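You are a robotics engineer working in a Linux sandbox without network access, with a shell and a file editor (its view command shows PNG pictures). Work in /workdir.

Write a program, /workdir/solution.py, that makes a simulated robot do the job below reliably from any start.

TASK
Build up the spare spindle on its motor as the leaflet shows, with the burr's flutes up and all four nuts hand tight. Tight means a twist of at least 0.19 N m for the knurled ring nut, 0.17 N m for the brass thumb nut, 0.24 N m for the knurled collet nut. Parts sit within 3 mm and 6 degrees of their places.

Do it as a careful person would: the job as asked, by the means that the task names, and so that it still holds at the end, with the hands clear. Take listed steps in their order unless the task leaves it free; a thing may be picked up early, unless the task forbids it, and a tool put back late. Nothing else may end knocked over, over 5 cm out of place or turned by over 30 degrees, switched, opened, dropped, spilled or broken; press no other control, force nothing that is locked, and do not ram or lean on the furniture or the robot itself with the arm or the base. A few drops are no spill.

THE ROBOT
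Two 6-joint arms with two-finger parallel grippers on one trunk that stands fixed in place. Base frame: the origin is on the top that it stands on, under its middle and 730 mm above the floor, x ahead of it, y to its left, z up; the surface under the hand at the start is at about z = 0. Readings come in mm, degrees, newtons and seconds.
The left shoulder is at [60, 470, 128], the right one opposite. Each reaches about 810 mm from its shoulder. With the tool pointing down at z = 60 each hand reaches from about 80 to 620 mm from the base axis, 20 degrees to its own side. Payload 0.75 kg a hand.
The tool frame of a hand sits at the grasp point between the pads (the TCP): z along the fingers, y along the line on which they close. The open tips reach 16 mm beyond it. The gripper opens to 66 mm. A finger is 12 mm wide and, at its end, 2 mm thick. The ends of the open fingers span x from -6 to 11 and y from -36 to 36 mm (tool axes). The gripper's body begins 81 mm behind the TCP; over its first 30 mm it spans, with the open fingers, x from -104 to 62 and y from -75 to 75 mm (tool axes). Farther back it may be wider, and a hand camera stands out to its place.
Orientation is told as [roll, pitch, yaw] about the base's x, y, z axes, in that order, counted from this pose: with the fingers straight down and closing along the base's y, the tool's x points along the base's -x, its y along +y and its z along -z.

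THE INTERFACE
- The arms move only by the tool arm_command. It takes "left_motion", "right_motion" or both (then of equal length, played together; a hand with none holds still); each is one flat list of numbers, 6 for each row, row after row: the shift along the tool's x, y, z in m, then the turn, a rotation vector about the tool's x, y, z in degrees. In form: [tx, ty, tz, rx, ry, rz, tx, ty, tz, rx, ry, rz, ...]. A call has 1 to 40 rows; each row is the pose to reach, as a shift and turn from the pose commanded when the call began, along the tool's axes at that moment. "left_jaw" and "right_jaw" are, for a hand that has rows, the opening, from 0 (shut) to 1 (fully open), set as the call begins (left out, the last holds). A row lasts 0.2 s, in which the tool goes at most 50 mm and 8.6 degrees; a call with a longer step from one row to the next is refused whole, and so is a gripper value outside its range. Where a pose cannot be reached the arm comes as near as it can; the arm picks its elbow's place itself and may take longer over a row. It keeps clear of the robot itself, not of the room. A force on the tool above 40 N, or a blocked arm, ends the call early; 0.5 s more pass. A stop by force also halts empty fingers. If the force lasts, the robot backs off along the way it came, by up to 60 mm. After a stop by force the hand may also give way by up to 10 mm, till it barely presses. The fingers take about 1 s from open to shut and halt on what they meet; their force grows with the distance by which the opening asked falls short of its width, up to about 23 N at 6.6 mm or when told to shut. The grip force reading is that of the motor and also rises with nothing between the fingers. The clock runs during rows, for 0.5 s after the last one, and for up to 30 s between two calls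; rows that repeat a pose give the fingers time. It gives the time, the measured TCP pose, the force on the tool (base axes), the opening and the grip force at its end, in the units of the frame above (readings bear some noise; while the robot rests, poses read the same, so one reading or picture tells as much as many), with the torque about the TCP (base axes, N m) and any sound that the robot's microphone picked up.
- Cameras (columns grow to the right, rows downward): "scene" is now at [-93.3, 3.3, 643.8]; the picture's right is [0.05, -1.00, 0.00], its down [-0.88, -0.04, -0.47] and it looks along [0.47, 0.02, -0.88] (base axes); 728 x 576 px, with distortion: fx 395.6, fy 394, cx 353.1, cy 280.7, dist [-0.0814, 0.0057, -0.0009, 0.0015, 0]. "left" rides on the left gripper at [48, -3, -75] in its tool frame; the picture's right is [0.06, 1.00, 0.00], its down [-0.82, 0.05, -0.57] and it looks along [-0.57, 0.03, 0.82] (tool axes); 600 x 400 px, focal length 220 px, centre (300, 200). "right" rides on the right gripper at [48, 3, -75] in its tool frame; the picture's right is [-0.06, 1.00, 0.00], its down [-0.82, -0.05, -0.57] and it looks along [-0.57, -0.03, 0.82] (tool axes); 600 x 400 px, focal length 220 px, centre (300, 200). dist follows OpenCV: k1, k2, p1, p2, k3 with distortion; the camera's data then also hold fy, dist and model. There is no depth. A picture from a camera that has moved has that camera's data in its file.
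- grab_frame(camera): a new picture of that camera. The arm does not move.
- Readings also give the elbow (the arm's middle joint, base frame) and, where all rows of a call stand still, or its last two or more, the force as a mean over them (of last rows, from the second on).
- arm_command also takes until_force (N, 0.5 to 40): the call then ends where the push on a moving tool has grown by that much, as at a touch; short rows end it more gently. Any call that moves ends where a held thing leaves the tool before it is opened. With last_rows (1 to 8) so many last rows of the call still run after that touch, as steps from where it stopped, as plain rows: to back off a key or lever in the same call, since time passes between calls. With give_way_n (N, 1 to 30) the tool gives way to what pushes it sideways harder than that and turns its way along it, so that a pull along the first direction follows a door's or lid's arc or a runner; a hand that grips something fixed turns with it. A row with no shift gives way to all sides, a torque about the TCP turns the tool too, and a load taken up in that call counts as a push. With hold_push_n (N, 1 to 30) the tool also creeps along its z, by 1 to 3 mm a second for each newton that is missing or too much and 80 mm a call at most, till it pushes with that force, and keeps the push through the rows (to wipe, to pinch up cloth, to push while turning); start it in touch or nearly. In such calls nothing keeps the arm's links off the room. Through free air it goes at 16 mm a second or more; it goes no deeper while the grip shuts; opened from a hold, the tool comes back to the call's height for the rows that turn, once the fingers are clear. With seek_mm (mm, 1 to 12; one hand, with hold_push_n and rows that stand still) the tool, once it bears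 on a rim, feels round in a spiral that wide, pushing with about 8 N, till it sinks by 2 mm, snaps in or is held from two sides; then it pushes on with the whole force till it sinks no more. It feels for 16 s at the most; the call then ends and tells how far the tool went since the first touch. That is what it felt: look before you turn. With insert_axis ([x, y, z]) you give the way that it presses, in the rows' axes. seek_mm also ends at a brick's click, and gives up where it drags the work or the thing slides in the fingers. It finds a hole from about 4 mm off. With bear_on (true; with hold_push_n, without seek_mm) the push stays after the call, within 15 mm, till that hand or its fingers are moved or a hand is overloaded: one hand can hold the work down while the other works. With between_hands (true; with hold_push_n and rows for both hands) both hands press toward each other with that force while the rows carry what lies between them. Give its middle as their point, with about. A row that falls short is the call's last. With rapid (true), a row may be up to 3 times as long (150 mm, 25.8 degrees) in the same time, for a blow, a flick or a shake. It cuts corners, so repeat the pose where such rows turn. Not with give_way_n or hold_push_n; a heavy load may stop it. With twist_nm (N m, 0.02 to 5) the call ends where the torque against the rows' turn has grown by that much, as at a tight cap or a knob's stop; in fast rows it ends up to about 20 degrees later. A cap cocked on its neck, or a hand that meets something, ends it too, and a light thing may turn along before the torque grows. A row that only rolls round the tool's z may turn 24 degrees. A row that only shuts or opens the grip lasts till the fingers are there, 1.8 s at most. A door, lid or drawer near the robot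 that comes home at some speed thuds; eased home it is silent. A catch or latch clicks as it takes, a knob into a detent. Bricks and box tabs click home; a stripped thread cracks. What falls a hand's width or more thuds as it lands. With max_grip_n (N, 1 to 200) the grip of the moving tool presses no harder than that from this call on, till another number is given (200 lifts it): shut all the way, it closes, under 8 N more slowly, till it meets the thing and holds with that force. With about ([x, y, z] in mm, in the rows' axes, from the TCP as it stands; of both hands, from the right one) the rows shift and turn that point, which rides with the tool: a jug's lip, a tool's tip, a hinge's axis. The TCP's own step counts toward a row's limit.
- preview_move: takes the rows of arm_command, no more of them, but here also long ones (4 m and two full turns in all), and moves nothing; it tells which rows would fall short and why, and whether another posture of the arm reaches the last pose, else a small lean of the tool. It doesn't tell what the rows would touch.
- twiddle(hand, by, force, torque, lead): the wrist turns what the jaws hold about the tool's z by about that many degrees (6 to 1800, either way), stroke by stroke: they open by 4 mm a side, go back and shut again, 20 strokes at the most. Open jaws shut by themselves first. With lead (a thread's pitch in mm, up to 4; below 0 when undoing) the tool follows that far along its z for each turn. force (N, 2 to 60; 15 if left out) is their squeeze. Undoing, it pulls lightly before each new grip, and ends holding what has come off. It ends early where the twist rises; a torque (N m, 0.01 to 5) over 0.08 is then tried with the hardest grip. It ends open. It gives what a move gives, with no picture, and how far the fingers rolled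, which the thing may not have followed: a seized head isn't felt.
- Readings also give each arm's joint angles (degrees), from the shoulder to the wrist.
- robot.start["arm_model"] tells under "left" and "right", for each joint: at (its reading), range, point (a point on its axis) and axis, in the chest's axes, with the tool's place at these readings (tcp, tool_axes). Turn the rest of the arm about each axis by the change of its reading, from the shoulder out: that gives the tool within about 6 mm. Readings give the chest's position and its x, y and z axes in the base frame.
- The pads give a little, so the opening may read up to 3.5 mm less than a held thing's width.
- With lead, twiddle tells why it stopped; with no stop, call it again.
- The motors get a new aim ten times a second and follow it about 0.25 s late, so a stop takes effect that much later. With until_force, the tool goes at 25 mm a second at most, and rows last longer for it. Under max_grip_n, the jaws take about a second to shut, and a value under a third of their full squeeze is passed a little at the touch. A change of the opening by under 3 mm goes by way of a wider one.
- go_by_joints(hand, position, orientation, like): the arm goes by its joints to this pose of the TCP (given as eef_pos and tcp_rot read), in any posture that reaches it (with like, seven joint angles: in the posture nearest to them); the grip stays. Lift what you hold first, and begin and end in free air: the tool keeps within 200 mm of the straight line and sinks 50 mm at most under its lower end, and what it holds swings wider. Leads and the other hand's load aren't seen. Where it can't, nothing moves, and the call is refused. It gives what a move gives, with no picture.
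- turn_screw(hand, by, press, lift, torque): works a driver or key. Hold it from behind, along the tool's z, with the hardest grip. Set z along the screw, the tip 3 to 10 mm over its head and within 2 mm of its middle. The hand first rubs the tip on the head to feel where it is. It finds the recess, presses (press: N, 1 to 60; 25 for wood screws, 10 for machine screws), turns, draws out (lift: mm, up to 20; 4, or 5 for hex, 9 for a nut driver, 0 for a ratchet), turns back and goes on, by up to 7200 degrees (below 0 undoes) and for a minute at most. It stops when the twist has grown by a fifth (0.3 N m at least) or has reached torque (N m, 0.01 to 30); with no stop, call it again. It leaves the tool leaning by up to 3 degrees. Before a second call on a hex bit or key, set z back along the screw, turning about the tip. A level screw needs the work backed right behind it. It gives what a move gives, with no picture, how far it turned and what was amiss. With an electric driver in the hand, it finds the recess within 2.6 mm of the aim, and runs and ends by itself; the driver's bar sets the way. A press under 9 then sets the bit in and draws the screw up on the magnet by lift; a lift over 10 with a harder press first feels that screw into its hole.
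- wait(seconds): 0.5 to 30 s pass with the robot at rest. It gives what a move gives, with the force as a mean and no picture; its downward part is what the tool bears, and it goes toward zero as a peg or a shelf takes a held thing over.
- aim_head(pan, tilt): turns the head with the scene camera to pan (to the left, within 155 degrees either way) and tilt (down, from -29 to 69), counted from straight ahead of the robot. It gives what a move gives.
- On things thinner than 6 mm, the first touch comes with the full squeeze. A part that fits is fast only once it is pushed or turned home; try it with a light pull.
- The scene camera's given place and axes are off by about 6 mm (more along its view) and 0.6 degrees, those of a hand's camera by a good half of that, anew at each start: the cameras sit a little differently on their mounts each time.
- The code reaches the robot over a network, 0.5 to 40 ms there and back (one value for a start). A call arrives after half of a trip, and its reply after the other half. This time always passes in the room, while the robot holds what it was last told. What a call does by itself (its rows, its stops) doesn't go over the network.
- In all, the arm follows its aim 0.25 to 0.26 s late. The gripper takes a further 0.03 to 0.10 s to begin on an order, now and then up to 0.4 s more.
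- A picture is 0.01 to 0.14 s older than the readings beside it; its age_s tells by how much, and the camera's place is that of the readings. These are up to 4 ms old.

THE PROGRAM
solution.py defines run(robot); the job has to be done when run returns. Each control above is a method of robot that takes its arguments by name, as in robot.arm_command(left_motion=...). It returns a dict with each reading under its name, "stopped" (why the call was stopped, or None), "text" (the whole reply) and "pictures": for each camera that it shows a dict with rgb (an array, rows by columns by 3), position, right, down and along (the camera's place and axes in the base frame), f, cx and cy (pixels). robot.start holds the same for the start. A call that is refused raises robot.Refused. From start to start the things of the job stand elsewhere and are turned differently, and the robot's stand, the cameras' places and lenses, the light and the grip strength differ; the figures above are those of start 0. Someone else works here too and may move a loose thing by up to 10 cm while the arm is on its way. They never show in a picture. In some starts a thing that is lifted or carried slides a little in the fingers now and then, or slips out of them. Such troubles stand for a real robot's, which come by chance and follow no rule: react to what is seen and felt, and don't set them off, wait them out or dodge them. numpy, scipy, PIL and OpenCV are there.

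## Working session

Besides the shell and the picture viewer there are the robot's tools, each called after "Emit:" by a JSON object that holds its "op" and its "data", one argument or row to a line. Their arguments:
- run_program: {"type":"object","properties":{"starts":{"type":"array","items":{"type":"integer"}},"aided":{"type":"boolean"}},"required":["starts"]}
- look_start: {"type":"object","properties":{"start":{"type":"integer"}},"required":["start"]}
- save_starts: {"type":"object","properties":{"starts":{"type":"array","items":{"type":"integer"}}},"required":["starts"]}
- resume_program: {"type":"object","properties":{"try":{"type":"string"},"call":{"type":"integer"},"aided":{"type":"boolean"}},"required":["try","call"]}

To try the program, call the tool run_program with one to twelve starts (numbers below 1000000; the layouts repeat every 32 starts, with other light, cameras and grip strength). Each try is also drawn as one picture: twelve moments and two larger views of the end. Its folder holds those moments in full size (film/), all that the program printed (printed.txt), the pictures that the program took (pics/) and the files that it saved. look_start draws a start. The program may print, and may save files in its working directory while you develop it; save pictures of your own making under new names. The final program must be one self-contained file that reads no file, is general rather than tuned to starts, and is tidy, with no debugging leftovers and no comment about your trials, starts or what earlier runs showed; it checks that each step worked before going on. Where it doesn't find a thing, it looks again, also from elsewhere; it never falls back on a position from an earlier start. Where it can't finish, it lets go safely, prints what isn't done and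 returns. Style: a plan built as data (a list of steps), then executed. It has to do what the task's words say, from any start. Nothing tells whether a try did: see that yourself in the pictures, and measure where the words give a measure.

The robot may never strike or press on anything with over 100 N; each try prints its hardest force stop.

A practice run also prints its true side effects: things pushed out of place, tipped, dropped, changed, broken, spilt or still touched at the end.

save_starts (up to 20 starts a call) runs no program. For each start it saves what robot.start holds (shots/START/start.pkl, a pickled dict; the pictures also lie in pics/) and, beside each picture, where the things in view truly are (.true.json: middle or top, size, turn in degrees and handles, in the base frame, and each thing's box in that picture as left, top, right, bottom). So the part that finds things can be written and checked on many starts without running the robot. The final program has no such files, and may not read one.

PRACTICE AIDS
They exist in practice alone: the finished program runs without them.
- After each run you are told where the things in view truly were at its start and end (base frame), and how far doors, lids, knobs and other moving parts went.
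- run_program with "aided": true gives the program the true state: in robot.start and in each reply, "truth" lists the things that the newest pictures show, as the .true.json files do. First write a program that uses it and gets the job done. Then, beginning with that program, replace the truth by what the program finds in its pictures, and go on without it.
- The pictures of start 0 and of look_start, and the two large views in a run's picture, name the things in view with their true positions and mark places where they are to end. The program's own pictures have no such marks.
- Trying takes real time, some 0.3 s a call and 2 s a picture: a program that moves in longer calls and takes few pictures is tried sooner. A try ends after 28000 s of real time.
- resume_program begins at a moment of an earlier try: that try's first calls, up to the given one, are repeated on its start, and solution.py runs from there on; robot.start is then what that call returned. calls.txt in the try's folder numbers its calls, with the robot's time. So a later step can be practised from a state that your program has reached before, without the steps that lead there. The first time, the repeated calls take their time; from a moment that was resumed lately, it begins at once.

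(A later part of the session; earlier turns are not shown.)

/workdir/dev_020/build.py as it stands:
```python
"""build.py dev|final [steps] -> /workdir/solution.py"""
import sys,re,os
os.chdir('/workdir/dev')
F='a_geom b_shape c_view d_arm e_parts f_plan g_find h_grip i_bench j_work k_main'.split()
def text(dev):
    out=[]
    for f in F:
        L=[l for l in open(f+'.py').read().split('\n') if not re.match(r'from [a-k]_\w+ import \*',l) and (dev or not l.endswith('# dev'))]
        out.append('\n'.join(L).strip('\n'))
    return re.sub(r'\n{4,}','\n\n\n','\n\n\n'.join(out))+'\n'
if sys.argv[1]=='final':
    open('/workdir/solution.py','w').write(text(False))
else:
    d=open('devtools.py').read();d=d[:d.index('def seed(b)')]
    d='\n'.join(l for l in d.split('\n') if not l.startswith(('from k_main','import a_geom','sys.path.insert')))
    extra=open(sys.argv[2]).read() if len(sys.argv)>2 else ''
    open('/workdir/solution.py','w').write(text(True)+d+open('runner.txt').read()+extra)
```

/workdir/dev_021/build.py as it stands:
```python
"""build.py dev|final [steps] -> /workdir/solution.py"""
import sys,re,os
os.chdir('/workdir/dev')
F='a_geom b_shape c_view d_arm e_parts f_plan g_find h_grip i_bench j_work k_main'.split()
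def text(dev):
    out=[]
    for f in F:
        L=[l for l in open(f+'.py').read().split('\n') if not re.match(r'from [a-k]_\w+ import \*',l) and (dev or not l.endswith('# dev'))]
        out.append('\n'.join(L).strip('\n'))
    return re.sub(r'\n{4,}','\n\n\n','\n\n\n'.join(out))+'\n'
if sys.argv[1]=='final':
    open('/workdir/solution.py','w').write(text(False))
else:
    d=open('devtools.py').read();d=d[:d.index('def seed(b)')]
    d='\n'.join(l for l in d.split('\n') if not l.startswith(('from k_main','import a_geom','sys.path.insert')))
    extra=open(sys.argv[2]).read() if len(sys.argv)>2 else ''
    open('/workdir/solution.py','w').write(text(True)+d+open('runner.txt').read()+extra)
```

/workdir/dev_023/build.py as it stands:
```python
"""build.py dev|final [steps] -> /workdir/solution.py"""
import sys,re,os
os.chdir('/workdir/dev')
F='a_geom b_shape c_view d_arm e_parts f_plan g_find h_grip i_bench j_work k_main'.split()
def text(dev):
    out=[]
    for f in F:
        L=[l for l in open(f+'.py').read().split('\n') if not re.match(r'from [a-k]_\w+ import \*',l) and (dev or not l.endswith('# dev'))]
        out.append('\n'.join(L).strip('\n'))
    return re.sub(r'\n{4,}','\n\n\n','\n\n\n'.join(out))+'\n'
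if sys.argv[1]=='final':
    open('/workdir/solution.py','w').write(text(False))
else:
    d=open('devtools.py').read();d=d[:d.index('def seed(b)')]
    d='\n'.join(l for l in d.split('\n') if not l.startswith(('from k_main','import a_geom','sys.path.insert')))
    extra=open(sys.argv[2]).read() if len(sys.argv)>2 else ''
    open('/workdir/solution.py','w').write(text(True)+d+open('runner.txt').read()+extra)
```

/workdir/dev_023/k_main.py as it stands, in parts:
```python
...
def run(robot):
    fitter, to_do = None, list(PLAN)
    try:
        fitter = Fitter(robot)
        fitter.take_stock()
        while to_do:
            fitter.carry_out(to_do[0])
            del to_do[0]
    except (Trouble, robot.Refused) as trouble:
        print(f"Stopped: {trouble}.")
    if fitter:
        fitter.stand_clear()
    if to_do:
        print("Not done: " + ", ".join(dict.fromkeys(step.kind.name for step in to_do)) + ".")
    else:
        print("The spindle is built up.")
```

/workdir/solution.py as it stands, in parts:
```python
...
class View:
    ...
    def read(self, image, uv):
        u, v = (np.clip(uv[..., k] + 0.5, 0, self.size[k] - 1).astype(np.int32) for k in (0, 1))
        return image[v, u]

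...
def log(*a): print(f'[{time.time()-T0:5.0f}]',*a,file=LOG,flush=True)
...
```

```bash
cd /workdir; python - <<'E'
import re
p='dev/k_main.py';s=open(p).read()
s=s.replace('''    except (Trouble, robot.Refused) as trouble:
        print(f"Stopped: {trouble}.")
''','''    except Exception as trouble:
        log(__import__('traceback').format_exc())  # dev
        print(f"Stopped: {trouble}.")
''')
open(p,'w').write(s)
E
python dev/build.py final; python /tmp/lint.py; awk 'length>125{print FILENAME": "FNR": "length}' solution.py; awk 'length>120' solution.py | wc -l; cat dev/d_arm.py
```

```text
unused def __post_init__
unused local edges step
unused local edges eye
attrs never read set()
2338 lines; longest 134 ; >125: 13
['        light = np.log(cv2.GaussianBlur(self.soft, (0, 0), 0.7) + 25)', '        light = np.log(soft + 25)', '        step = 1.2 ** round(math.log(max(spacing * norm(eye - body.shape.middle) / self.f, 1.0), 1.2))', '    r, g, b = np.moveaxis(np.log(soft / np.float32(green) + 0.03), 2, 0)']
solution.py: 214: 126
solution.py: 310: 127
solution.py: 1002: 128
solution.py: 1004: 134
solution.py: 1143: 128
solution.py: 1237: 133
solution.py: 1753: 128
solution.py: 1775: 128
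solution.py: 1859: 128
solution.py: 1873: 126
solution.py: 1888: 127
solution.py: 1951: 128
solution.py: 2025: 127
36
from c_view import *

# ---------------------------------------------------------------- the arms

SHOULDERS = {"left": np.array([60.0, 470.0, 128.0]), "right": np.array([60.0, -470.0, 128.0])}
UPPER_ARM, ELBOW_OFFSET, FOREARM, WRIST = 300.0, 60.0, 300.0, 199.7
LOWEST = np.array([-125.0, -100.0, 22.0, -165.0, 12.0, -168.0])
HIGHEST = np.array([125.0, 67.0, 165.0, 165.0, 121.0, 168.0])
LENSES = {"left": pose(turn((-28.07, -26.44, 83.62)), (47.9, -3.0, -74.0)),
          "right": pose(turn((-26.87, -28.49, 90.17)), (47.9, 2.9, -74.3))}
JAW, TIP = 66.0, 16.2
PLAY = np.array([0.15, 0.62, 0.3, 0.11, 0.15, 0.06])      # by which friction holds each joint back
LEEWAY = np.array([4.0, 3.0, 7.0, 8.0, 4.0, 6.0])         # from these working limits to the joints' ends

# The arm as a chain of single motions: (which of the six, joint or None, fixed amount, how far it may be off).
CHAIN = (
    (0, None, 0, 9.0), (1, None, 0, 9.0), (2, None, 0, 4.0), (3, None, 0, 0.4), (4, None, 0, 0.4),
    (5, 0, 0, 2.2), (3, None, 0, 0.3), (0, None, 0, 1.0), (4, 1, 0, 1.2),
    (0, None, ELBOW_OFFSET, 1.0), (2, None, UPPER_ARM, 2.0), (3, None, 0, 0.15), (4, 2, 0, 1.2),
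    (2, None, FOREARM, 2.0), (0, None, 0, 0.5), (1, None, 0, 0.7), (5, 3, 0, 2.2), (4, 4, 0, 2.2),
    (3, None, 0, 0.15), (2, None, WRIST, 1.5), (5, 5, 0, 3.0))
JOINTS = [k for k, link in enumerate(CHAIN) if link[1] is not None]
DOUBT = np.array([link[3] for link in CHAIN] + [0.6, 0.6, 0.6, 0.3, 0.3, 0.3])

# One finger: x, y outward from the pad, z. Its outline at some heights, and the edges its camera sees.
FINGER = ((16.5, -4.0, 8.0, 0.0, 2.0), (-35.0, -19.5, 19.0, 4.8, 24.5), (-55.0, -26.0, 22.0, 6.8, 32.0),
          (-81.0, -26.0, 24.0, 8.0, 36.0))
FINGER_EDGES = np.array([
    [5.85, 0, 16.14, -3.85, 0.2, 16.18], [-2.26, 0.39, 14.43, -24.19, 6.18, -49.54],
    [8.36, 1.7, 16.81, 18.8, 24.29, -35.02], [7.1, 5.1, -27.69, 10.64, 7.33, -46.91],
    [13.28, 7.07, -46.35, 20.61, 8.16, -54.19], [7.47, 8.07, -55.4, 18.69, 8.37, -55.26]]).reshape(-1, 2, 3)
PALM = Shape(Solid(-108, -81, 2, (21, 73)), Solid(-200, -108, 10, (22, 32)),
             Solid(-105, -72, 2, (15, 16), (45, 0)), Solid(-86, -74, 4, (18, 0), (18, 0)),
             Solid(-150, -105, 2, (43, 21), (-68, 0)), Solid(-105, -94, 2, (21, 21), (-83, 0)))


class Trouble(Exception):
    """A move or a step did not come out as it should."""


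class Lost(Trouble):
    """A part is no longer where it was: in the fingers, on the bench or on the motor."""


class Hopeless(Trouble):
    """Every way that is known has been tried."""


def link_pose(which, amount):
    T = np.eye(4)
    if which < 3:
        T[which, 3] = amount
    else:
        i, j, c, s = (which + 1) % 3, (which + 2) % 3, math.cos(math.radians(amount)), math.sin(math.radians(amount))
        T[i, i], T[i, j], T[j, i], T[j, j] = c, -s, s, c
    return T


def link_poses(shoulder, q, errors=np.zeros(len(CHAIN))):
    """The frame after each motion of the chain; the last one is the tool."""
    frames = [shoulder]
    for (which, joint, amount, _), error in zip(CHAIN, errors):
        amount = (amount if joint is None else q[joint]) + error
        frames.append(frames[-1] @ link_pose(which, amount) if amount else frames[-1])
    return frames[1:]


def joints_for(T):
    """Joint angles that put the tool of a faultless arm at T, told from its shoulder; the elbow is up."""
    x, y, z = (T[:3, 3] - WRIST * T[:3, 2]).tolist()
    upper, offset = math.hypot(UPPER_ARM, ELBOW_OFFSET), math.atan2(ELBOW_OFFSET, UPPER_ARM)
    bend = math.acos(min(1, max(-1, (x * x + y * y + z * z - upper ** 2 - FOREARM ** 2) / (2 * upper * FOREARM))))
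    lift = math.atan2(math.hypot(x, y), z) - math.atan2(FOREARM * math.sin(bend), upper + FOREARM * math.cos(bend))
    waist = math.atan2(y, x)
    c, s, cf, sf = math.cos(waist), math.sin(waist), math.cos(lift + bend), math.sin(lift + bend)
    M = (np.array([[c * cf, s * cf, -sf], [-s, c, 0], [c * sf, s * sf, cf]]) @ T[:3, :3]).tolist()
    return np.degrees([waist, lift - offset, bend + offset,
                       math.atan2(M[1][2], M[0][2]), math.acos(max(-1, min(1, M[2][2]))), math.atan2(M[2][1], -M[2][0])])


def joint_room(q):
    """Degrees between a posture and the nearest limit; the wrist also keeps off the waist's axis."""
    return float(min(np.minimum(q - LOWEST, HIGHEST - q).min(), (wrist_reach(q) - 60) / 4))


def wrist_reach(q):
    lift, bend = np.radians(q[1:3])
    return UPPER_ARM * math.sin(lift) + ELBOW_OFFSET * math.cos(lift) + FOREARM * math.sin(lift + bend)


def droop(q):
    """By how much the arm's own weight draws the joints past their aim."""
    return np.array([0, 0.003 * (wrist_reach(q) - 270), 0, 0, 0.15, 0])


def both_fingers(points, gap):
    points = points + (0, gap / 2, 0)
    return np.r_[points, points * (1, -1, 1)]


@functools.cache
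def finger_skin():
    heights = np.r_[np.arange(16.5, -8, -3.0), np.arange(-11, -82, -7.0)]
    rings = np.array([np.interp(-heights, -np.array(FINGER)[:, 0], column) for column in np.array(FINGER).T]).T
    return np.array([(x, y, z) for z, x0, x1, y0, y1 in rings
                     for x in np.linspace(x0, x1, 7) for y in np.linspace(y0, y1, 4)
                     if x in (x0, x1) or y in (y0, y1)])


@functools.cache
def hand_clouds(*gaps):
    """The fingertips at these openings, and the rest of the hand."""
    fingers = np.concatenate([both_fingers(finger_skin(), gap) for gap in gaps])
    tips = fingers[:, 2] > -5
    return Cloud(fingers[tips]), Cloud(np.r_[fingers[~tips], PALM.skin(6)[0]], 32)


class FingerEdges:
    """The open fingers as a shape that can be fitted in their own camera's picture."""
    middle = np.zeros(3)

    @staticmethod
    def edges(eye, step):
        share = np.linspace(0.12, 0.88, 14)[:, None, None]
        points = (FINGER_EDGES[:, 0] * (1 - share) + FINGER_EDGES[:, 1] * share).reshape(-1, 3)
        tangents = np.tile(unit(FINGER_EDGES[:, 1] - FINGER_EDGES[:, 0]), (len(share), 1))
        return both_fingers(points, JAW), both_fingers(tangents, 0)


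def camera_of(picture):
    axes = np.c_[picture["right"], picture["down"], picture["along"]]
    return pose(Rotation.from_matrix(axes).as_matrix(), picture["position"])


class Arm:
    """One arm: where its tool truly is, learnt from its pictures of the motor, and how to move it there.

    True poses are told in the bench's frame; `q` are joint angles as the motors read them.
    """

    def __init__(self, robot, hand, stand):
        self.robot, self.hand = robot, hand
        self.shoulder = pose(p=SHOULDERS[hand])
        self.root = self.foot = stand @ self.shoulder       # where the shoulder was first taken to be, and where it is
        self.note(robot.start)
        self.aim = self.read_pose
        picture = robot.start["pictures"][hand]
        self.told_lens = inv(self.read_pose) @ camera_of(picture)
        self.lens = self.find_lens(picture)
        self.errors, self.doubt = np.zeros(len(DOUBT)), np.diag(DOUBT ** 2)
        self.sights, self.drift = [], np.eye(4)
        self.sag = np.zeros(6)    # what has to be added to each joint's aim, as the last moves have shown
        self.jaw = JAW            # the opening last asked for
        self.load = None          # what it holds, placed in the tool's frame

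    # -- readings

    def note(self, reply):
        self.reply = reply
        roll, pitch, yaw = reply[self.hand + "_tcp_rot"]
        self.read_pose = pose(rz(yaw) @ ry(pitch) @ rx(roll) @ DOWN, reply[self.hand + "_eef_pos"])
        self.q = joints_for(inv(self.shoulder) @ self.read_pose)
        self.gap, self.twist = reply[self.hand + "_finger_gap"], reply[self.hand + "_wrist_torque"][2]
        self.presses = reply[self.hand + "_wrist_force"][2] > 3.5
        self.force = reply[self.hand + "_wrist_force"]  # dev

    @property
    def tool(self):
        return self.tool_at(self.q)

    def tool_at(self, q):
        return self.drift @ link_poses(self.root, q, self.errors)[-1]

    def rough_joints(self, T):
        return joints_for(inv(self.foot) @ T) - self.errors[JOINTS]

    def joints(self, T, rounds=2):
        """The readings at which the tool is truly at T."""
        q = self.rough_joints(T)
        for _ in range(rounds):
            q = self.rough_joints(link_poses(self.foot, q + self.errors[JOINTS])[-1] @ inv(self.tool_at(q)) @ T)
        return q

    # -- learning where the hand is

    def find_lens(self, picture):
        """Where the camera sits on the hand, from the fingers in its picture."""
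        view, fingers = View(picture, LENSES[self.hand]), Body(FingerEdges, np.eye(4))
        steps = np.array([(*xyz, 0, 0, 0) for xyz in itertools.product(np.arange(-11, 11.1, 0.8), repeat=3)])
        start = nudged(fingers.T, steps[edge_scores(fingers, [view], steps).argmax()])
        found = fit(fingers, [view], spread_of(4, 4, 4, 0.15, 0.15, 0.15), start=start)
        return inv(found.T) @ LENSES[self.hand]

    def camera_at(self, q):
        """The camera's pose, and how it moves with each error of the chain."""
        frames = link_poses(self.root, q, self.errors)
        camera = nudged(frames[-1] @ self.lens, self.errors[-6:])
        moves = np.zeros((6, len(DOUBT)))
        for k, (frame, which) in enumerate(zip(frames + [camera] * 6, [link[0] for link in CHAIN] + list(range(6)))):
            axis = frame[:3, which % 3]
            moves[:, k] = np.r_[axis, 0, 0, 0] if which < 3 else np.r_[np.radians(np.cross(frame[:3, 3], axis)), axis]
        return camera, moves

    @property
    def mount(self):
        return nudged(self.lens, self.errors[-6:])

    def snap(self):
        """A new picture, placed by what is known of the arm, with the fingers masked."""
        picture = self.robot.grab_frame(camera=self.hand)["pictures"][self.hand]
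        self.q = joints_for(inv(self.shoulder) @ camera_of(picture) @ inv(self.told_lens))
        view = View(picture, self.mount)
        for finger in np.split(both_fingers(finger_skin(), self.gap), 2):
            view.open[view.outline(finger, 2) > 0] = 0
        view.q, view.camera = self.q, self.camera_at(self.q)[0]
        return view

    def expected(self, view):
        """The camera's pose for a picture, by the joints; how far that may be off in all, and how far by chance."""
        camera, moves = self.camera_at(view.q)
        floor = spread_about(spread_of(0.2, 0.2, 0.2, 0.05, 0.05, 0.05), camera)
        return camera, moves @ self.doubt @ moves.T + floor, floor

    def sight(self, view, rig, covers=()):
        """Fits the rig in a picture and learns from it; tells whether it was there."""
        camera, spread, floor = self.expected(view)
        view.camera, start, self.drift = camera, rig.T, np.eye(4)
        found = fit(rig, [view], 4 * spread, covers, (3, 2, 1.5), start, 4)
        if found.share < 0.85 or len(self.sights) < 5:
            spread = spread + 9 * floor
            for size in (1.7, 0.15, 0.02):
                steps = scatter(spread * size, 1200)
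                start = nudged(start, steps[edge_scores(Body(rig.shape, start), [view], steps, covers, 9).argmax()])
            second = fit(rig, [view], 4 * spread, covers, (6, 4, 3, 2, 1.5), start, 4)
            found = second if second.share > found.share + 0.03 else found
        view.share = found.share
        if found.share * found.count < (80 if len(self.sights) < 3 else 30) or found.share < 0.45:
            return False
        view.camera = inv(found.T) @ camera
        self.sights.append((view.q, view.camera, np.linalg.solve(np.eye(6) + found.sharpness @ floor, found.sharpness)))
        self.learn()
        self.drift = view.camera @ inv(self.camera_at(view.q)[0])
        return True

    def learn(self):
        """The errors of the chain that best explain all sights so far."""
        for _ in range(3 if len(self.sights) < 6 else 1):
            sharpness, pull = np.diag(DOUBT ** -2), -self.errors / DOUBT ** 2
            for q, seen, weight in self.sights:
                camera, moves = self.camera_at(q)
                miss = between(np.eye(4), seen @ inv(camera))
                if len(self.sights) > 4 and q is not self.sights[-1][0]:
                    weight = weight / (1 + miss @ weight @ miss / 20)
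                sharpness += moves.T @ weight @ moves
                pull += moves.T @ weight @ miss
            self.doubt = np.linalg.inv(sharpness)
            self.errors = self.errors + self.doubt @ pull
        self.foot = link_poses(self.root, np.zeros(6), self.errors)[JOINTS[0] - 1]

    # -- moving

    def rows(self, aims):
        return (np.array([between(self.aim, T) for T in aims]) * (1e-3, 1e-3, 1e-3, 1, 1, 1)).ravel().tolist()

    def refuses(self, T):
        """Whether the robot would keep the tool from a pose near the arm's own foot."""
        inward = (self.foot - T)[:3, 3] * (1, 1, 0)
        if norm(inward) > 230:
            return False
        aim = link_poses(self.shoulder, self.joints(shift(*6 * unit(inward)) @ T))[-1]
        return "no clear posture" in self.robot.preview_move(**{self.hand + "_motion": self.rows([aim])})["text"]

    def order(self, aims, jaw=None, **options):
        """Sends poses, as the robot reads them, as rows. Tells why it stopped, if it did."""
        if jaw is not None:
            self.jaw = min(jaw, JAW)
            options[self.hand + "_jaw"] = float(self.jaw / JAW)
        while aims:
            sent = list(itertools.takewhile(lambda T: norm(between(self.aim, T)[3:]) < 178, aims[:40]))
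            self.note(self.robot.arm_command(**{self.hand + "_motion": self.rows(sent)}, **options))
            stopped, short = self.reply["stopped"], "out of reach" in self.reply["text"]
            if stopped or short:
                self.hold_still()
                if self.load and "left the tool" in str(stopped):
                    name, self.load = self.load.kind.name, None
                    raise Lost(f"the {name} slipped from the fingers")
                if short and norm(between(self.aim, aims[-1])) > 15:
                    raise Trouble(f"the {self.hand} arm fell short of its way")
                return stopped
            self.aim, aims = sent[-1], aims[len(sent):]
        return None

    def hold_still(self):
        """Aims the arm outright at where it stands, for a call that is cut short leaves its aim unknown."""
        self.aim = link_poses(self.shoulder, self.q - droop(self.q) + self.sag / 2)[-1]
        angles = Rotation.from_matrix(self.aim[:3, :3] @ DOWN).as_euler("xyz", degrees=True)
        try:
            self.note(self.robot.go_by_joints(hand=self.hand, position=self.aim[:3, 3].tolist(), orientation=angles.tolist(),
                                              like=list(self.reply[self.hand + "_joint angles"])))
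        except self.robot.Refused:
            self.aim = self.read_pose

    def follow(self, path, jaw=None, free=True, **options):
        """Moves through postures. Each joint is aimed past its goal by what its friction takes.

        The miss at the end is learnt; if the hand is not free, then only that in height, and only while it bears on nothing.
        """
        began = stuck = self.q
        told, aims, way = joints_for(inv(self.shoulder) @ self.aim), [self.aim], np.zeros(6)
        for q in path:
            moves = np.abs(q - stuck) > (0.025, 0.04, 0.04, 0.06, 0.06, 0.1)
            way, stuck = np.where(moves, np.sign(q - stuck), way), np.where(moves, q, stuck)
            before, told = told, np.clip(stuck - droop(stuck) + self.sag + way * PLAY, LOWEST - LEEWAY, HIGHEST + LEEWAY)
            for pieces in itertools.count(1):
                piece = [link_poses(self.shoulder, before + (told - before) * (k + 1) / pieces)[-1] for k in range(pieces)]
                steps = [between(A, B) for A, B in itertools.pairwise(aims[-1:] + piece)]
                if all(norm(step[:3]) < 49.5 and norm(step[3:]) < 8.5 for step in steps):
                    break
            aims += piece
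        stopped = self.order(aims[1:], jaw, **options)
        if not stopped and wrist_reach(stuck) > 200 and (free or not self.presses):
            trust = (0.6 if np.abs(stuck - began).max() > 15 else 0.4) if free else np.array([0, 0.3, 0.3, 0, 0, 0])
            self.sag = np.clip(self.sag + trust * np.clip(stuck - self.q, -0.8, 0.8) * np.abs(way), -1.2, 1.2)
        return stopped

    def glide(self, T, step=12.0, jaw=None, **options):
        """Moves the tool straight to T, by about `step` a row."""
        start = self.tool
        move = between(start, T)
        rows = max(1, math.ceil(max(norm(move[:3]), 3 * norm(move[3:])) / step))
        path = [self.joints(nudged(start, move * (k + 1) / rows)) for k in range(rows)]
        if joint_room(path[-1]) < -3:
            raise Trouble(f"the {self.hand} arm cannot reach there")
        return self.follow(path, jaw, **options)

    def settle(self, T, near=0.5, tries=4):
        """Corrects till the tool is that near T."""
        for _ in range(tries):
            miss = between(self.tool, T)
            if norm(miss[:3]) < near and norm(miss[3:]) < near + 0.3 or self.glide(T):
                break

    def steered(self, point, xy, rise=0.0):
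        """The tool's pose if the wrist, which has least friction, bends to bring a point of the tool over xy.

        The elbow makes the rise; the shoulder, which sticks most, stays as it is.
        """
        bend = math.degrees(rise / FOREARM) / max(0.5, math.sin(math.radians(self.q[1] + self.q[2])))
        T = self.tool_at(self.q - (0, 0, bend, 0, 0, 0))
        wrist = carry(T, (0, 0, -WRIST))
        lever = carry(T, point) - wrist
        return pose(p=wrist) @ pose(swing(lever, np.r_[xy - wrist[:2], lever[2]])) @ pose(p=-wrist) @ T

    def steer(self, point, xy, near=0.35, tries=4):
        for _ in range(tries):
            if norm(carry(self.tool, point)[:2] - xy) < near:
                break
            self.glide(self.steered(point, xy))

    def hover(self, at, slack):
        """Sets the tool upright with its fingertips at a point, give or take so much in height."""
        tips = np.array([0, 0, TIP])
        for attempt in range(8):
            T = self.tool
            miss = at - carry(T, tips)
            if angle(T[:3, 2], -UP) > 2.2 + 0.2 * attempt:
                self.glide(pose(swing(T[:3, 2], -UP) @ T[:3, :3], at) @ shift(z=-TIP))
            elif abs(miss[2]) > slack or norm(miss[:2]) > 0.6 + 0.1 * attempt:
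                self.glide(self.steered(tips, at[:2], miss[2] * (abs(miss[2]) > slack / 2)))
            else:
                break
        log('    hover', attempt, miss, round(angle(T[:3, 2], -UP), 1))  # dev

    def roll(self, degrees, pace=23.5, **options):
        """Turns the tool about its own axis, by the last joint alone and so many degrees a row."""
        count = max(1, math.ceil(abs(degrees) / pace))
        return self.order([self.aim @ pose(rz(degrees * (k + 1) / count)) for k in range(count)], **options)

    def set_jaw(self, opening, rows=1):
        self.order([self.aim] * rows, opening)

    def grips(self, kind):
        """Whether the jaws stand as they would on a part of this kind; the pads give a little."""
        return abs(self.gap + 1.3 - kind.width) < 3
```

```bash
cd /workdir; export OPENBLAS_NUM_THREADS=1; python dev/build.py dev; rm -rf dev_024; cp -r dev dev_024; python -c "import ast;ast.parse(open('solution.py').read())"; (timeout 500 python dev/findtest2.py 023_start45 023_start100 023_start46 2>&1 | cut -c1-400)
```

```text
023_start45 38s 14 minscore 19 | off  bearing 0->0 [5. 1. 0.] | off s spacer 0->8 [ 6.  1. -5.]
023_start100 30s 14 minscore 30
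023_start46 19s 14 minscore 29
```

Emit:
{"op": "run_program", "data": {
  "starts": [100,146,155,157,144,137,151,148,140,152],
  "aided": true
}}

```text
start 100: the program ran to its end; ended at 1278 s after 839 calls; force stops 0; side effects: none; picture: runs/024_start100/film.png
truly, at the start (base frame, mm): steel dowel middle [426.0, -49.0, 27.0], turned 51.0 degrees; steel dowel middle [357.0, -206.0, 27.0], turned 19.0 degrees; end shield middle [481.0, 171.0, 18.0], turned 136.0 degrees; ball bearing middle [431.0, 53.0, 18.0], turned -174.0 degrees; ball bearing middle [220.0, 402.0, 6.0], turned -146.0 degrees; brass spacer middle [252.0, 277.0, 20.0], turned -55.0 degrees; nose housing middle [478.0, 397.0, 29.0], turned -51.0 degrees; dust ring middle [380.0, -320.0, 13.0], turned 37.0 degrees; spring collet middle [268.0, -65.0, 26.0], turned 76.0 degrees; gold trimming burr middle [385.0, -260.0, 43.0], turned -90.0 degrees; knurled ring nut middle [236.0, 188.0, 18.0], turned -36.0 degrees; brass thumb nut middle [326.0, -166.0, 20.0], turned 20.0 degrees; brass thumb nut middle [314.0, -305.0, 20.0], turned 9.0 degrees; knurled collet nut middle [148.0, -218.0, 12.0], turned -144.0 degrees; spindle motor middle [290.0, 30.0, 114.0], turned -90.0 degrees; spindle kit board middle [305.0, 30.0, 12.0], turned -90.0 degrees
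truly, at the end (base frame, mm): steel dowel middle [262.0, 2.0, 97.0], turned -8.0 degrees; end shield middle [290.0, 30.0, 105.0], turned 90.0 degrees; nose housing middle [290.0, 29.0, 142.0], turned -91.0 degrees; dust ring middle [290.0, 30.0, 185.0], turned 178.0 degrees; spring collet middle [290.0, 30.0, 215.0], turned -1.0 degrees; gold trimming burr middle [290.0, 30.0, 233.0], turned -30.0 degrees; brass thumb nut middle [290.0, 79.0, 188.0], turned 64.0 degrees; brass thumb nut middle [290.0, -19.0, 188.0], turned -10.0 degrees; knurled collet nut middle [290.0, 30.0, 220.0], turned -147.0 degrees; spindle leaflet middle [567.0, -273.0, 133.0], turned -87.0 degrees
The spindle is built up.

start 146: the program ran to its end; ended at 1289 s after 837 calls; force stops 0; side effects: none; picture: runs/024_start146/film.png
truly, at the start (base frame, mm): steel dowel middle [144.0, 124.0, 27.0], turned -45.0 degrees; steel dowel middle [152.0, -144.0, 27.0], turned -169.0 degrees; end shield middle [390.0, 53.0, 22.0], turned -132.0 degrees; ball bearing middle [35.0, 234.0, 6.0], turned 144.0 degrees; ball bearing middle [471.0, 213.0, 6.0], turned 93.0 degrees; brass spacer middle [410.0, 255.0, 8.0], turned -4.0 degrees; nose housing middle [264.0, 349.0, 50.0], turned 83.0 degrees; dust ring middle [300.0, -375.0, 5.0], turned -123.0 degrees; spring collet middle [397.0, -308.0, 14.0], turned 92.0 degrees; gold trimming burr middle [335.0, -260.0, 43.0], turned -90.0 degrees; knurled ring nut middle [320.0, 202.0, 18.0], turned 74.0 degrees; brass thumb nut middle [85.0, 144.0, 8.0], turned -79.0 degrees; brass thumb nut middle [367.0, -134.0, 20.0], turned -172.0 degrees; knurled collet nut middle [285.0, -209.0, 24.0], turned -77.0 degrees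; spindle motor middle [240.0, 30.0, 114.0], turned -90.0 degrees; spindle kit board middle [255.0, 30.0, 12.0], turned -90.0 degrees
truly, at the end (base frame, mm): steel dowel middle [268.0, 58.0, 97.0], turned 173.0 degrees; steel dowel middle [212.0, 2.0, 97.0], turned -79.0 degrees; end shield middle [239.0, 30.0, 105.0], turned -90.0 degrees; nose housing middle [240.0, 30.0, 142.0], turned 90.0 degrees; dust ring middle [240.0, 30.0, 185.0], turned -143.0 degrees; spring collet middle [240.0, 30.0, 215.0], turned 101.0 degrees; gold trimming burr middle [240.0, 30.0, 233.0], turned -65.0 degrees; brass thumb nut middle [240.0, 79.0, 188.0], turned -77.0 degrees; brass thumb nut middle [240.0, -19.0, 188.0], turned -141.0 degrees; knurled collet nut middle [240.0, 30.0, 220.0], turned 64.0 degrees; spindle leaflet middle [524.0, -270.0, 133.0], turned -90.0 degrees
The spindle is built up.

start 155: the program ran to its end; ended at 1695 s after 971 calls; force stops 1, the hardest at 49 N; side effects: none; picture: runs/024_start155/film.png
truly, at the start (base frame, mm): steel dowel middle [161.0, -106.0, 27.0], turned 17.0 degrees; steel dowel middle [258.0, -306.0, 27.0], turned -14.0 degrees; end shield middle [254.0, 341.0, 23.0], turned -33.0 degrees; ball bearing middle [384.0, 74.0, 6.0], turned -116.0 degrees; ball bearing middle [465.0, 233.0, 6.0], turned 87.0 degrees; brass spacer middle [37.0, 323.0, 8.0], turned 130.0 degrees; nose housing middle [100.0, 221.0, 50.0], turned -48.0 degrees; dust ring middle [332.0, -284.0, 17.0], turned 87.0 degrees; spring collet middle [134.0, -229.0, 26.0], turned 154.0 degrees; gold trimming burr middle [285.0, -260.0, 43.0], turned -90.0 degrees; knurled ring nut middle [331.0, -144.0, 18.0],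 turned 171.0 degrees; brass thumb nut middle [211.0, -131.0, 20.0], turned 106.0 degrees; brass thumb nut middle [230.0, -73.0, 20.0], turned -98.0 degrees; knurled collet nut middle [243.0, -264.0, 24.0], turned 37.0 degrees; spindle motor middle [190.0, 30.0, 114.0], turned -90.0 degrees; spindle kit board middle [205.0, 30.0, 12.0], turned -90.0 degrees
truly, at the end (base frame, mm): steel dowel middle [218.0, 58.0, 97.0], turned -64.0 degrees; end shield middle [190.0, 30.0, 105.0], turned -90.0 degrees; nose housing middle [190.0, 30.0, 142.0], turned 90.0 degrees; dust ring middle [190.0, 30.0, 185.0], turned 167.0 degrees; spring collet middle [190.0, 30.0, 215.0], turned 156.0 degrees; gold trimming burr middle [190.0, 30.0, 233.0], turned -55.0 degrees; brass thumb nut middle [190.0, 79.0, 188.0], turned 53.0 degrees; brass thumb nut middle [190.0, -19.0, 188.0], turned 148.0 degrees; knurled collet nut middle [190.0, 30.0, 220.0], turned -148.0 degrees; spindle leaflet middle [478.0, -250.0, 133.0], turned -88.0 degrees; yellow tray middle [370.0, -755.0, 27.0], turned -90.0 degrees
The spindle is built up.

start 157: the program ran to its end; ended at 1255 s after 822 calls; force stops 0; side effects: none; picture: runs/024_start157/film.png
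truly, at the start (base frame, mm): steel dowel middle [349.0, -357.0, 15.0], turned -25.0 degrees; steel dowel middle [300.0, -186.0, 27.0], turned -68.0 degrees; end shield middle [315.0, 195.0, 23.0], turned -90.0 degrees; ball bearing middle [432.0, -49.0, 6.0], turned -71.0 degrees; ball bearing middle [403.0, 419.0, 6.0], turned 71.0 degrees; brass spacer middle [232.0, 387.0, 14.0], turned -117.0 degrees; nose housing middle [459.0, 211.0, 28.0], turned -86.0 degrees; dust ring middle [76.0, -126.0, 5.0], turned -159.0 degrees; spring collet middle [400.0, 67.0, 8.0], turned 80.0 degrees; gold trimming burr middle [335.0, -260.0, 43.0], turned -90.0 degrees; knurled ring nut middle [208.0, 199.0, 18.0], turned 180.0 degrees; brass thumb nut middle [344.0, -14.0, 20.0], turned 147.0 degrees; brass thumb nut middle [84.0, -200.0, 8.0], turned 32.0 degrees; knurled collet nut middle [167.0, -187.0, 24.0], turned 162.0 degrees; spindle leaflet middle [507.0, -319.0, 133.0], turned -89.0 degrees; spindle motor middle [240.0, 30.0, 114.0], turned -90.0 degrees
truly, at the end (base frame, mm): steel dowel middle [212.0, 3.0, 97.0], turned -62.0 degrees; steel dowel middle [268.0, 59.0, 97.0], turned -163.0 degrees; end shield middle [240.0, 31.0, 105.0], turned -90.0 degrees; nose housing middle [240.0, 30.0, 142.0], turned 90.0 degrees; dust ring middle [240.0, 30.0, 185.0], turned -114.0 degrees; spring collet middle [240.0, 30.0, 215.0], turned -87.0 degrees; gold trimming burr middle [240.0, 30.0, 233.0], turned -65.0 degrees; brass thumb nut middle [240.0, 80.0, 188.0], turned 103.0 degrees; brass thumb nut middle [240.0, -18.0, 188.0], turned -21.0 degrees; knurled collet nut middle [240.0, 31.0, 220.0], turned -107.0 degrees; spindle leaflet middle [507.0, -319.0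, 133.0], turned -89.0 degrees
The spindle is built up.

start 144: the program ran to its end; ended at 1388 s after 890 calls; force stops 0; side effects: none; picture: runs/024_start144/film.png
truly, at the start (base frame, mm): steel dowel middle [172.0, -263.0, 15.0], turned 22.0 degrees; steel dowel middle [452.0, -232.0, 15.0], turned -16.0 degrees; end shield middle [461.0, 183.0, 20.0], turned -14.0 degrees; ball bearing middle [63.0, 291.0, 6.0], turned 29.0 degrees; ball bearing middle [557.0, 300.0, 6.0], turned -72.0 degrees; brass spacer middle [222.0, 411.0, 8.0], turned -173.0 degrees; nose housing middle [298.0, 310.0, 50.0], turned -165.0 degrees; dust ring middle [387.0, -54.0, 17.0], turned 163.0 degrees; spring collet middle [456.0, 34.0, 14.0], turned -176.0 degrees; gold trimming burr middle [385.0, -260.0, 43.0], turned -90.0 degrees; knurled ring nut middle [247.0, -205.0, 18.0], turned 122.0 degrees; brass thumb nut middle [178.0, 206.0, 20.0], turned -124.0 degrees; brass thumb nut middle [385.0, 73.0, 20.0], turned 23.0 degrees; knurled collet nut middle [461.0, -269.0, 15.0], turned 95.0 degrees; spindle motor middle [290.0, 30.0, 114.0], turned -90.0 degrees; spindle kit board middle [305.0, 30.0, 12.0], turned -90.0 degrees
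truly, at the end (base frame, mm): steel dowel middle [318.0, 58.0, 97.0], turned -71.0 degrees; end shield middle [290.0, 30.0, 105.0], turned -90.0 degrees; nose housing middle [291.0, 30.0, 142.0], turned 90.0 degrees; dust ring middle [290.0, 30.0, 185.0], turned 147.0 degrees; spring collet middle [290.0, 30.0, 215.0], turned 171.0 degrees; gold trimming burr middle [290.0, 30.0, 233.0], turned -30.0 degrees; brass thumb nut middle [290.0, 79.0, 188.0], turned -140.0 degrees; brass thumb nut middle [290.0, -19.0, 188.0], turned -96.0 degrees; knurled collet nut middle [290.0, 30.0, 220.0], turned 57.0 degrees; spindle leaflet middle [579.0, -277.0, 133.0], turned -91.0 degrees
The spindle is built up.

start 137: the program ran to its end; ended at 1236 s after 818 calls; force stops 0; side effects: none; picture: runs/024_start137/film.png
truly, at the start (base frame, mm): steel dowel middle [140.0, -178.0, 15.0], turned -112.0 degrees; steel dowel middle [201.0, -150.0, 27.0], turned 58.0 degrees; end shield middle [459.0, 52.0, 20.0], turned 34.0 degrees; ball bearing middle [65.0, 224.0, 6.0], turned 168.0 degrees; ball bearing middle [499.0, 179.0, 6.0], turned -18.0 degrees; brass spacer middle [376.0, 245.0, 20.0], turned 5.0 degrees; nose housing middle [308.0, 413.0, 38.0], turned -89.0 degrees; dust ring middle [261.0, -192.0, 17.0], turned -34.0 degrees; spring collet middle [345.0, -334.0, 8.0], turned -26.0 degrees; gold trimming burr middle [385.0, -260.0, 43.0], turned -90.0 degrees; knurled ring nut middle [193.0, -218.0, 18.0], turned -116.0 degrees; brass thumb nut middle [352.0, 149.0, 20.0], turned 82.0 degrees; brass thumb nut middle [160.0, 130.0, 11.0], turned -88.0 degrees; knurled collet nut middle [269.0, -336.0, 15.0], turned -180.0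 degrees; spindle motor middle [290.0, 30.0, 114.0], turned -90.0 degrees; spindle kit board middle [305.0, 30.0, 12.0], turned -90.0 degrees
truly, at the end (base frame, mm): steel dowel middle [262.0, 2.0, 97.0], turned -23.0 degrees; steel dowel middle [318.0, 58.0, 97.0], turned -30.0 degrees; end shield middle [291.0, 30.0, 105.0], turned 90.0 degrees; nose housing middle [290.0, 30.0, 142.0], turned -90.0 degrees; dust ring middle [290.0, 31.0, 185.0], turned -70.0 degrees; spring collet middle [290.0, 31.0, 215.0], turned 89.0 degrees; gold trimming burr middle [290.0, 31.0, 233.0], turned -96.0 degrees; brass thumb nut middle [290.0, 79.0, 188.0], turned 82.0 degrees; brass thumb nut middle [290.0, -19.0, 188.0], turned -91.0 degrees; knurled collet nut middle [290.0, 30.0, 220.0], turned 43.0 degrees; spindle leaflet middle [561.0, -274.0, 133.0], turned -86.0 degrees
The spindle is built up.

start 151: the program ran to its end; ended at 1505 s after 899 calls; force stops 0; side effects: none; picture: runs/024_start151/film.png
truly, at the start (base frame, mm): steel dowel middle [451.0, -84.0, 4.0], turned 90.0 degrees; steel dowel middle [185.0, 99.0, 27.0], turned -135.0 degrees; end shield middle [146.0, 236.0, 19.0], turned 61.0 degrees; ball bearing middle [207.0, 413.0, 6.0], turned -26.0 degrees; ball bearing middle [471.0, 421.0, 6.0], turned -160.0 degrees; brass spacer middle [469.0, 316.0, 8.0], turned -149.0 degrees; nose housing middle [502.0, 10.0, 29.0], turned 83.0 degrees; dust ring middle [439.0, -269.0, 15.0], turned -127.0 degrees; spring collet middle [160.0, -138.0, 8.0], turned -98.0 degrees; gold trimming burr middle [385.0, -260.0, 43.0], turned -90.0 degrees; knurled ring nut middle [256.0, -251.0, 18.0], turned 22.0 degrees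; brass thumb nut middle [194.0, -188.0, 20.0], turned 39.0 degrees; brass thumb nut middle [268.0, -340.0, 8.0], turned 62.0 degrees; knurled collet nut middle [412.0, -333.0, 12.0], turned -127.0 degrees; spindle motor middle [290.0, 30.0, 114.0], turned -90.0 degrees; spindle kit board middle [305.0, 30.0, 12.0], turned -90.0 degrees
truly, at the end (base frame, mm): steel dowel middle [262.0, 2.0, 97.0], turned -149.0 degrees; steel dowel middle [318.0, 58.0, 97.0], turned 110.0 degrees; end shield middle [290.0, 30.0, 105.0], turned 90.0 degrees; nose housing middle [290.0, 30.0, 142.0], turned -90.0 degrees; dust ring middle [290.0, 30.0, 185.0], turned -63.0 degrees; spring collet middle [290.0, 30.0, 215.0], turned 117.0 degrees; gold trimming burr middle [290.0, 30.0, 233.0], turned -20.0 degrees; brass thumb nut middle [290.0, 79.0, 188.0], turned 48.0 degrees; brass thumb nut middle [290.0, -19.0, 188.0], turned 59.0 degrees; knurled collet nut middle [290.0, 30.0, 220.0], turned -145.0 degrees; spindle leaflet middle [574.0, -270.0, 133.0], turned -90.0 degrees
The spindle is built up.

start 148: the program ran to its end; ended at 1520 s after 936 calls; force stops 0; side effects: none; picture: runs/024_start148/film.png
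truly, at the start (base frame, mm): steel dowel middle [266.0, -308.0, 27.0], turned -15.0 degrees; steel dowel middle [303.0, -83.0, 27.0], turned 26.0 degrees; end shield middle [208.0, 416.0, 18.0], turned 42.0 degrees; ball bearing middle [332.0, 392.0, 12.0], turned 167.0 degrees; ball bearing middle [577.0, 239.0, 6.0], turned -164.0 degrees; brass spacer middle [403.0, 414.0, 8.0], turned -127.0 degrees; nose housing middle [92.0, 113.0, 29.0], turned 111.0 degrees; dust ring middle [277.0, -257.0, 17.0], turned 89.0 degrees; spring collet middle [388.0, -297.0, 26.0], turned 140.0 degrees; gold trimming burr middle [385.0, -260.0, 43.0], turned -90.0 degrees; knurled ring nut middle [126.0, -244.0, 6.0], turned -135.0 degrees; brass thumb nut middle [424.0, -16.0, 20.0], turned 152.0 degrees; brass thumb nut middle [449.0, -238.0, 11.0], turned -91.0 degrees; knurled collet nut middle [288.0, -348.0, 12.0], turned -77.0 degrees; spindle motor middle [290.0, 30.0, 114.0], turned -90.0 degrees; spindle kit board middle [305.0, 30.0, 12.0], turned -90.0 degrees
truly, at the end (base frame, mm): steel dowel middle [262.0, 2.0, 97.0], turned 34.0 degrees; steel dowel middle [318.0, 58.0, 97.0], turned -111.0 degrees; end shield middle [290.0, 29.0, 105.0], turned 90.0 degrees; nose housing middle [290.0, 30.0, 142.0], turned 90.0 degrees; dust ring middle [290.0, 30.0, 185.0], turned 53.0 degrees; spring collet middle [290.0, 30.0, 215.0], turned 150.0 degrees; gold trimming burr middle [291.0, 30.0, 233.0], turned -20.0 degrees; brass thumb nut middle [290.0, 79.0, 188.0], turned -158.0 degrees; brass thumb nut middle [290.0, -19.0, 188.0], turned -2.0 degrees; knurled collet nut middle [290.0, 30.0, 220.0], turned 21.0 degrees; spindle leaflet middle [575.0, -274.0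, 133.0], turned -91.0 degrees
The spindle is built up.

start 140: the program ran to its end; ended at 1266 s after 894 calls; force stops 0; side effects: none; picture: runs/024_start140/film.png
truly, at the start (base frame, mm): steel dowel middle [484.0, -11.0, 15.0], turned -131.0 degrees; steel dowel middle [187.0, -25.0, 27.0], turned -128.0 degrees; end shield middle [317.0, 196.0, 23.0], turned 116.0 degrees; ball bearing middle [371.0, 440.0, 6.0], turned 166.0 degrees; ball bearing middle [156.0, 187.0, 12.0], turned -78.0 degrees; brass spacer middle [270.0, 306.0, 20.0], turned 178.0 degrees; nose housing middle [133.0, 307.0, 38.0], turned 173.0 degrees; dust ring middle [289.0, -383.0, 5.0], turned -11.0 degrees; spring collet middle [346.0, -178.0, 26.0], turned 95.0 degrees; gold trimming burr middle [385.0, -260.0, 43.0], turned -90.0 degrees; knurled ring nut middle [170.0, -174.0, 15.0], turned -96.0 degrees; brass thumb nut middle [390.0, -320.0, 11.0], turned -36.0 degrees; brass thumb nut middle [218.0, -294.0, 20.0], turned 105.0 degrees; knurled collet nut middle [419.0, -62.0, 24.0], turned 107.0 degrees; spindle motor middle [290.0, 30.0, 114.0], turned -90.0 degrees; spindle kit board middle [305.0, 30.0, 12.0], turned -90.0 degrees
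truly, at the end (base frame, mm): steel dowel middle [317.0, 59.0, 97.0], turned 124.0 degrees; end shield middle [289.0, 32.0, 105.0], turned 90.0 degrees; nose housing middle [289.0, 31.0, 142.0], turned -90.0 degrees; dust ring middle [289.0, 31.0, 185.0], turned -31.0 degrees; spring collet middle [290.0, 31.0, 215.0], turned 120.0 degrees; gold trimming burr middle [290.0, 31.0, 233.0], turned -18.0 degrees; brass thumb nut middle [289.0, -18.0, 188.0], turned -131.0 degrees; brass thumb nut middle [289.0, 80.0, 188.0], turned 150.0 degrees; knurled collet nut middle [289.0, 31.0, 220.0], turned 106.0 degrees; spindle leaflet middle [552.0, -249.0, 133.0], turned -90.0 degrees
The spindle is built up.

start 152: the program ran to its end; ended at 1259 s after 847 calls; force stops 0; side effects: none; picture: runs/024_start152/film.png
truly, at the start (base frame, mm): steel dowel middle [363.0, -327.0, 4.0], turned 0.0 degrees; steel dowel middle [251.0, -217.0, 27.0], turned -167.0 degrees; end shield middle [460.0, 346.0, 19.0], turned -96.0 degrees; ball bearing middle [324.0, 378.0, 15.0], turned -96.0 degrees; ball bearing middle [215.0, 342.0, 18.0], turned -129.0 degrees; brass spacer middle [152.0, 276.0, 8.0], turned 102.0 degrees; nose housing middle [337.0, 258.0, 50.0], turned -118.0 degrees; dust ring middle [249.0, -114.0, 17.0], turned 5.0 degrees; spring collet middle [333.0, -94.0, 26.0], turned -23.0 degrees; gold trimming burr middle [385.0, -260.0, 43.0], turned -90.0 degrees; knurled ring nut middle [409.0, -315.0, 15.0], turned 158.0 degrees; brass thumb nut middle [127.0, 206.0, 8.0], turned 49.0 degrees; brass thumb nut middle [388.0, 43.0, 20.0], turned -53.0 degrees; knurled collet nut middle [240.0, -327.0, 12.0], turned 112.0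 degrees; spindle motor middle [290.0, 30.0, 114.0], turned -90.0 degrees; spindle kit board middle [305.0, 30.0, 12.0], turned -90.0 degrees
truly, at the end (base frame, mm): steel dowel middle [262.0, 2.0, 97.0], turned 119.0 degrees; steel dowel middle [318.0, 58.0, 97.0], turned 125.0 degrees; end shield middle [290.0, 31.0, 105.0], turned -90.0 degrees; nose housing middle [290.0, 30.0, 142.0], turned -91.0 degrees; dust ring middle [290.0, 30.0, 185.0], turned 21.0 degrees; spring collet middle [290.0, 30.0, 215.0], turned -9.0 degrees; gold trimming burr middle [291.0, 30.0, 233.0], turned -12.0 degrees; brass thumb nut middle [290.0, 79.0, 188.0], turned 52.0 degrees; brass thumb nut middle [290.0, -19.0, 188.0], turned -87.0 degrees; knurled collet nut middle [290.0, 30.0, 220.0], turned -128.0 degrees; spindle leaflet middle [551.0, -263.0, 133.0], turned -90.0 degrees
The spindle is built up.
```

```bash
cd /workdir; for s in 100 146 155 157 144 137 151 148 140 152; do echo "--- $s"; /tmp/L 024 $s | awk '/^==/{h=$0} /TROUBLE|peck|MOTOR|NO VIEW|^ #/{if(h){print h;h=""}print}' | cut -c1-170; done
```

```text
--- 100
--- 146
== steel dowel (139.8, 60)
 TROUBLE the steel dowel does not sit right (200.7, 93)
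== nose housing (543.0, 342)
 # 354 arm_command heard: thud | stopped in row 10 (left hand): the held thing left the tool
 TROUBLE the nose housing slipped from the fingers (564.2, 355)
 peck 147.9
--- 155
== brass spacer (515.9, 232)
 # 237 arm_command stopped in row 8 (left hand): the force on the tool passed its limit at 49 N (the readings are from after the stop)
 NO VIEW the left arm was stopped on its way: stopped in row 8 (left hand): the force on the tool passed its limit at 49 N (the readings are from after the stop)
 TROUBLE the brass spacer does not sit right (571.7, 274)
== nose housing (747.3, 399)
 # 440 arm_command stopped in row 10 (left hand): the held thing left the tool
 TROUBLE the nose housing slipped from the fingers (859.0, 441)
== brass thumb nut (1051.1, 536)
 TROUBLE the brass thumb nut is not where it was (1061.2, 539)
 peck 188.9
 peck 190.1
--- 157
--- 144
== end shield (236.4, 111)
 TROUBLE the end shield is not where it was (259.5, 118)
--- 137
--- 151
== steel dowel (137.1, 58)
 TROUBLE the steel dowel is not between the fingers (167.6, 70)
 TROUBLE the steel dowel is not between the fingers (238.7, 88)
--- 148
--- 140
== brass thumb nut (763.5, 515)
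 peck 189.7
== brass thumb nut (952.9, 657)
 MOTOR [-0.84 1.87 -0.16] TRUE [ 0. 1. 114.] tilt 0 yaw -90.0
== knurled collet nut (1117.0, 772)
 peck 220.5
 peck 219.1
 peck 218.1
--- 152
== steel dowel (142.5, 65)
 TROUBLE the steel dowel does not sit right (199.5, 98)
== gold trimming burr (1066.9, 700)
 peck 239.8
 peck 231.5
```

```bash
cd /workdir; for s in 100 146 155 157 144 137 151 148 140 152; do echo "--- $s"; /tmp/L 024 $s | awk '/^==/{if(l)print n": "l; l="";n=$2" "$3} /^ W /{if($2>0.12) l=l" "$2 substr($3,1,1) $4} END{if(l)print n": "l}' | cut -c1-200; done
```

```text
--- 100
knurled ring:  0.20500000000000002S4 0.26S4 0.20500000000000002S2
brass thumb:  0.15000000000000002S7
brass thumb:  0.185S15 0.185S18 0.185S18 0.24000000000000002r19 0.24000000000000002S16 0.24000000000000002S12 0.185S2
brass thumb:  0.185S8 0.24000000000000002S10 0.185S2
knurled collet:  0.255S23 0.255S3 0.31S3 0.255S1
--- 146
knurled ring:  0.20500000000000002S4 0.26S4 0.20500000000000002S3
brass thumb:  0.15000000000000002S3
brass thumb:  0.185S5 0.24000000000000002r19 0.24000000000000002r19 0.24000000000000002r19 0.185S6
brass thumb:  0.185r31 0.185S9 0.24000000000000002S13 0.24000000000000002S3 0.185S2
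knurled collet:  0.255S17 0.255S3 0.31S3 0.255S2
--- 155
knurled ring:  0.20500000000000002S5 0.26S5 0.20500000000000002S3
brass thumb:  0.15000000000000002S4
brass thumb:  0.185S20 0.185S3 0.24000000000000002S6 0.185S2
brass thumb:  0.185r31 0.185r30 0.185S4 0.24000000000000002S4 0.185S2
knurled collet:  0.255S14 0.255S3 0.31S3 0.255S2
--- 157
knurled ring:  0.20500000000000002S5 0.26S7 0.20500000000000002S3
brass thumb:  0.15000000000000002S6
brass thumb:  0.185S9 0.24000000000000002S3 0.185S6
brass thumb:  0.185S17 0.185S3 0.24000000000000002S6 0.185S2
knurled collet:  0.255S8 0.31S6 0.255S2
--- 144
knurled ring:  0.20500000000000002S5 0.26S4 0.20500000000000002S3
brass thumb:  0.15000000000000002S6
brass thumb:  0.185S24 0.185S2 0.24000000000000002S4 0.185S1
brass thumb:  0.185r31 0.185S23 0.185S3 0.24000000000000002S6 0.185S2
knurled collet:  0.255S4 0.31S3 0.255S2
--- 137
knurled ring:  0.20500000000000002S3 0.26S4 0.20500000000000002S3
brass thumb:  0.15000000000000002S6
brass thumb:  0.185S21 0.185S3 0.24000000000000002S5 0.185S2
brass thumb:  0.185r31 0.185S16 0.185S3 0.24000000000000002S4 0.185S1
knurled collet:  0.255S24 0.255S3 0.31S3 0.255S2
--- 151
knurled ring:  0.20500000000000002S10 0.26S7 0.20500000000000002S3
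brass thumb:  0.15000000000000002S5
brass thumb:  0.185S9 0.24000000000000002S8 0.185S15 0.185S16 0.185S16
brass thumb:  0.185S25 0.185S2 0.24000000000000002S5 0.185S2
knurled collet:  0.255S15 0.255S5 0.31S3 0.255S1
--- 148
knurled ring:  0.20500000000000002S4 0.26S4 0.20500000000000002S6
brass thumb:  0.15000000000000002S5
brass thumb:  0.185S12 0.24000000000000002S7 0.185S2
brass thumb:  0.185r31 0.185r31 0.185S5 0.24000000000000002S8 0.185S2
knurled collet:  0.255S8 0.31S3 0.255S2
--- 140
knurled ring:  0.20500000000000002S4 0.26S4 0.20500000000000002S4
brass thumb:  0.15000000000000002S8
brass thumb:  0.185S14 0.185S19 0.185S19 0.185S22 0.185S2 0.24000000000000002r19 0.24000000000000002r18 0.24000000000000002S13 0.185S1
brass thumb:  0.185r31 0.185S6 0.24000000000000002S10 0.185S2
knurled collet:  0.255S29 0.255S3 0.31S2 0.255S1
--- 152
knurled ring:  0.20500000000000002S7 0.26S5 0.20500000000000002S3
brass thumb:  0.15000000000000002S4
brass thumb:  0.185S3 0.24000000000000002S8 0.185S9
brass thumb:  0.185r31 0.185S18 0.185S7 0.24000000000000002S14 0.24000000000000002S6 0.185S2
knurled collet:  0.255S7 0.31S1 0.255S9
```

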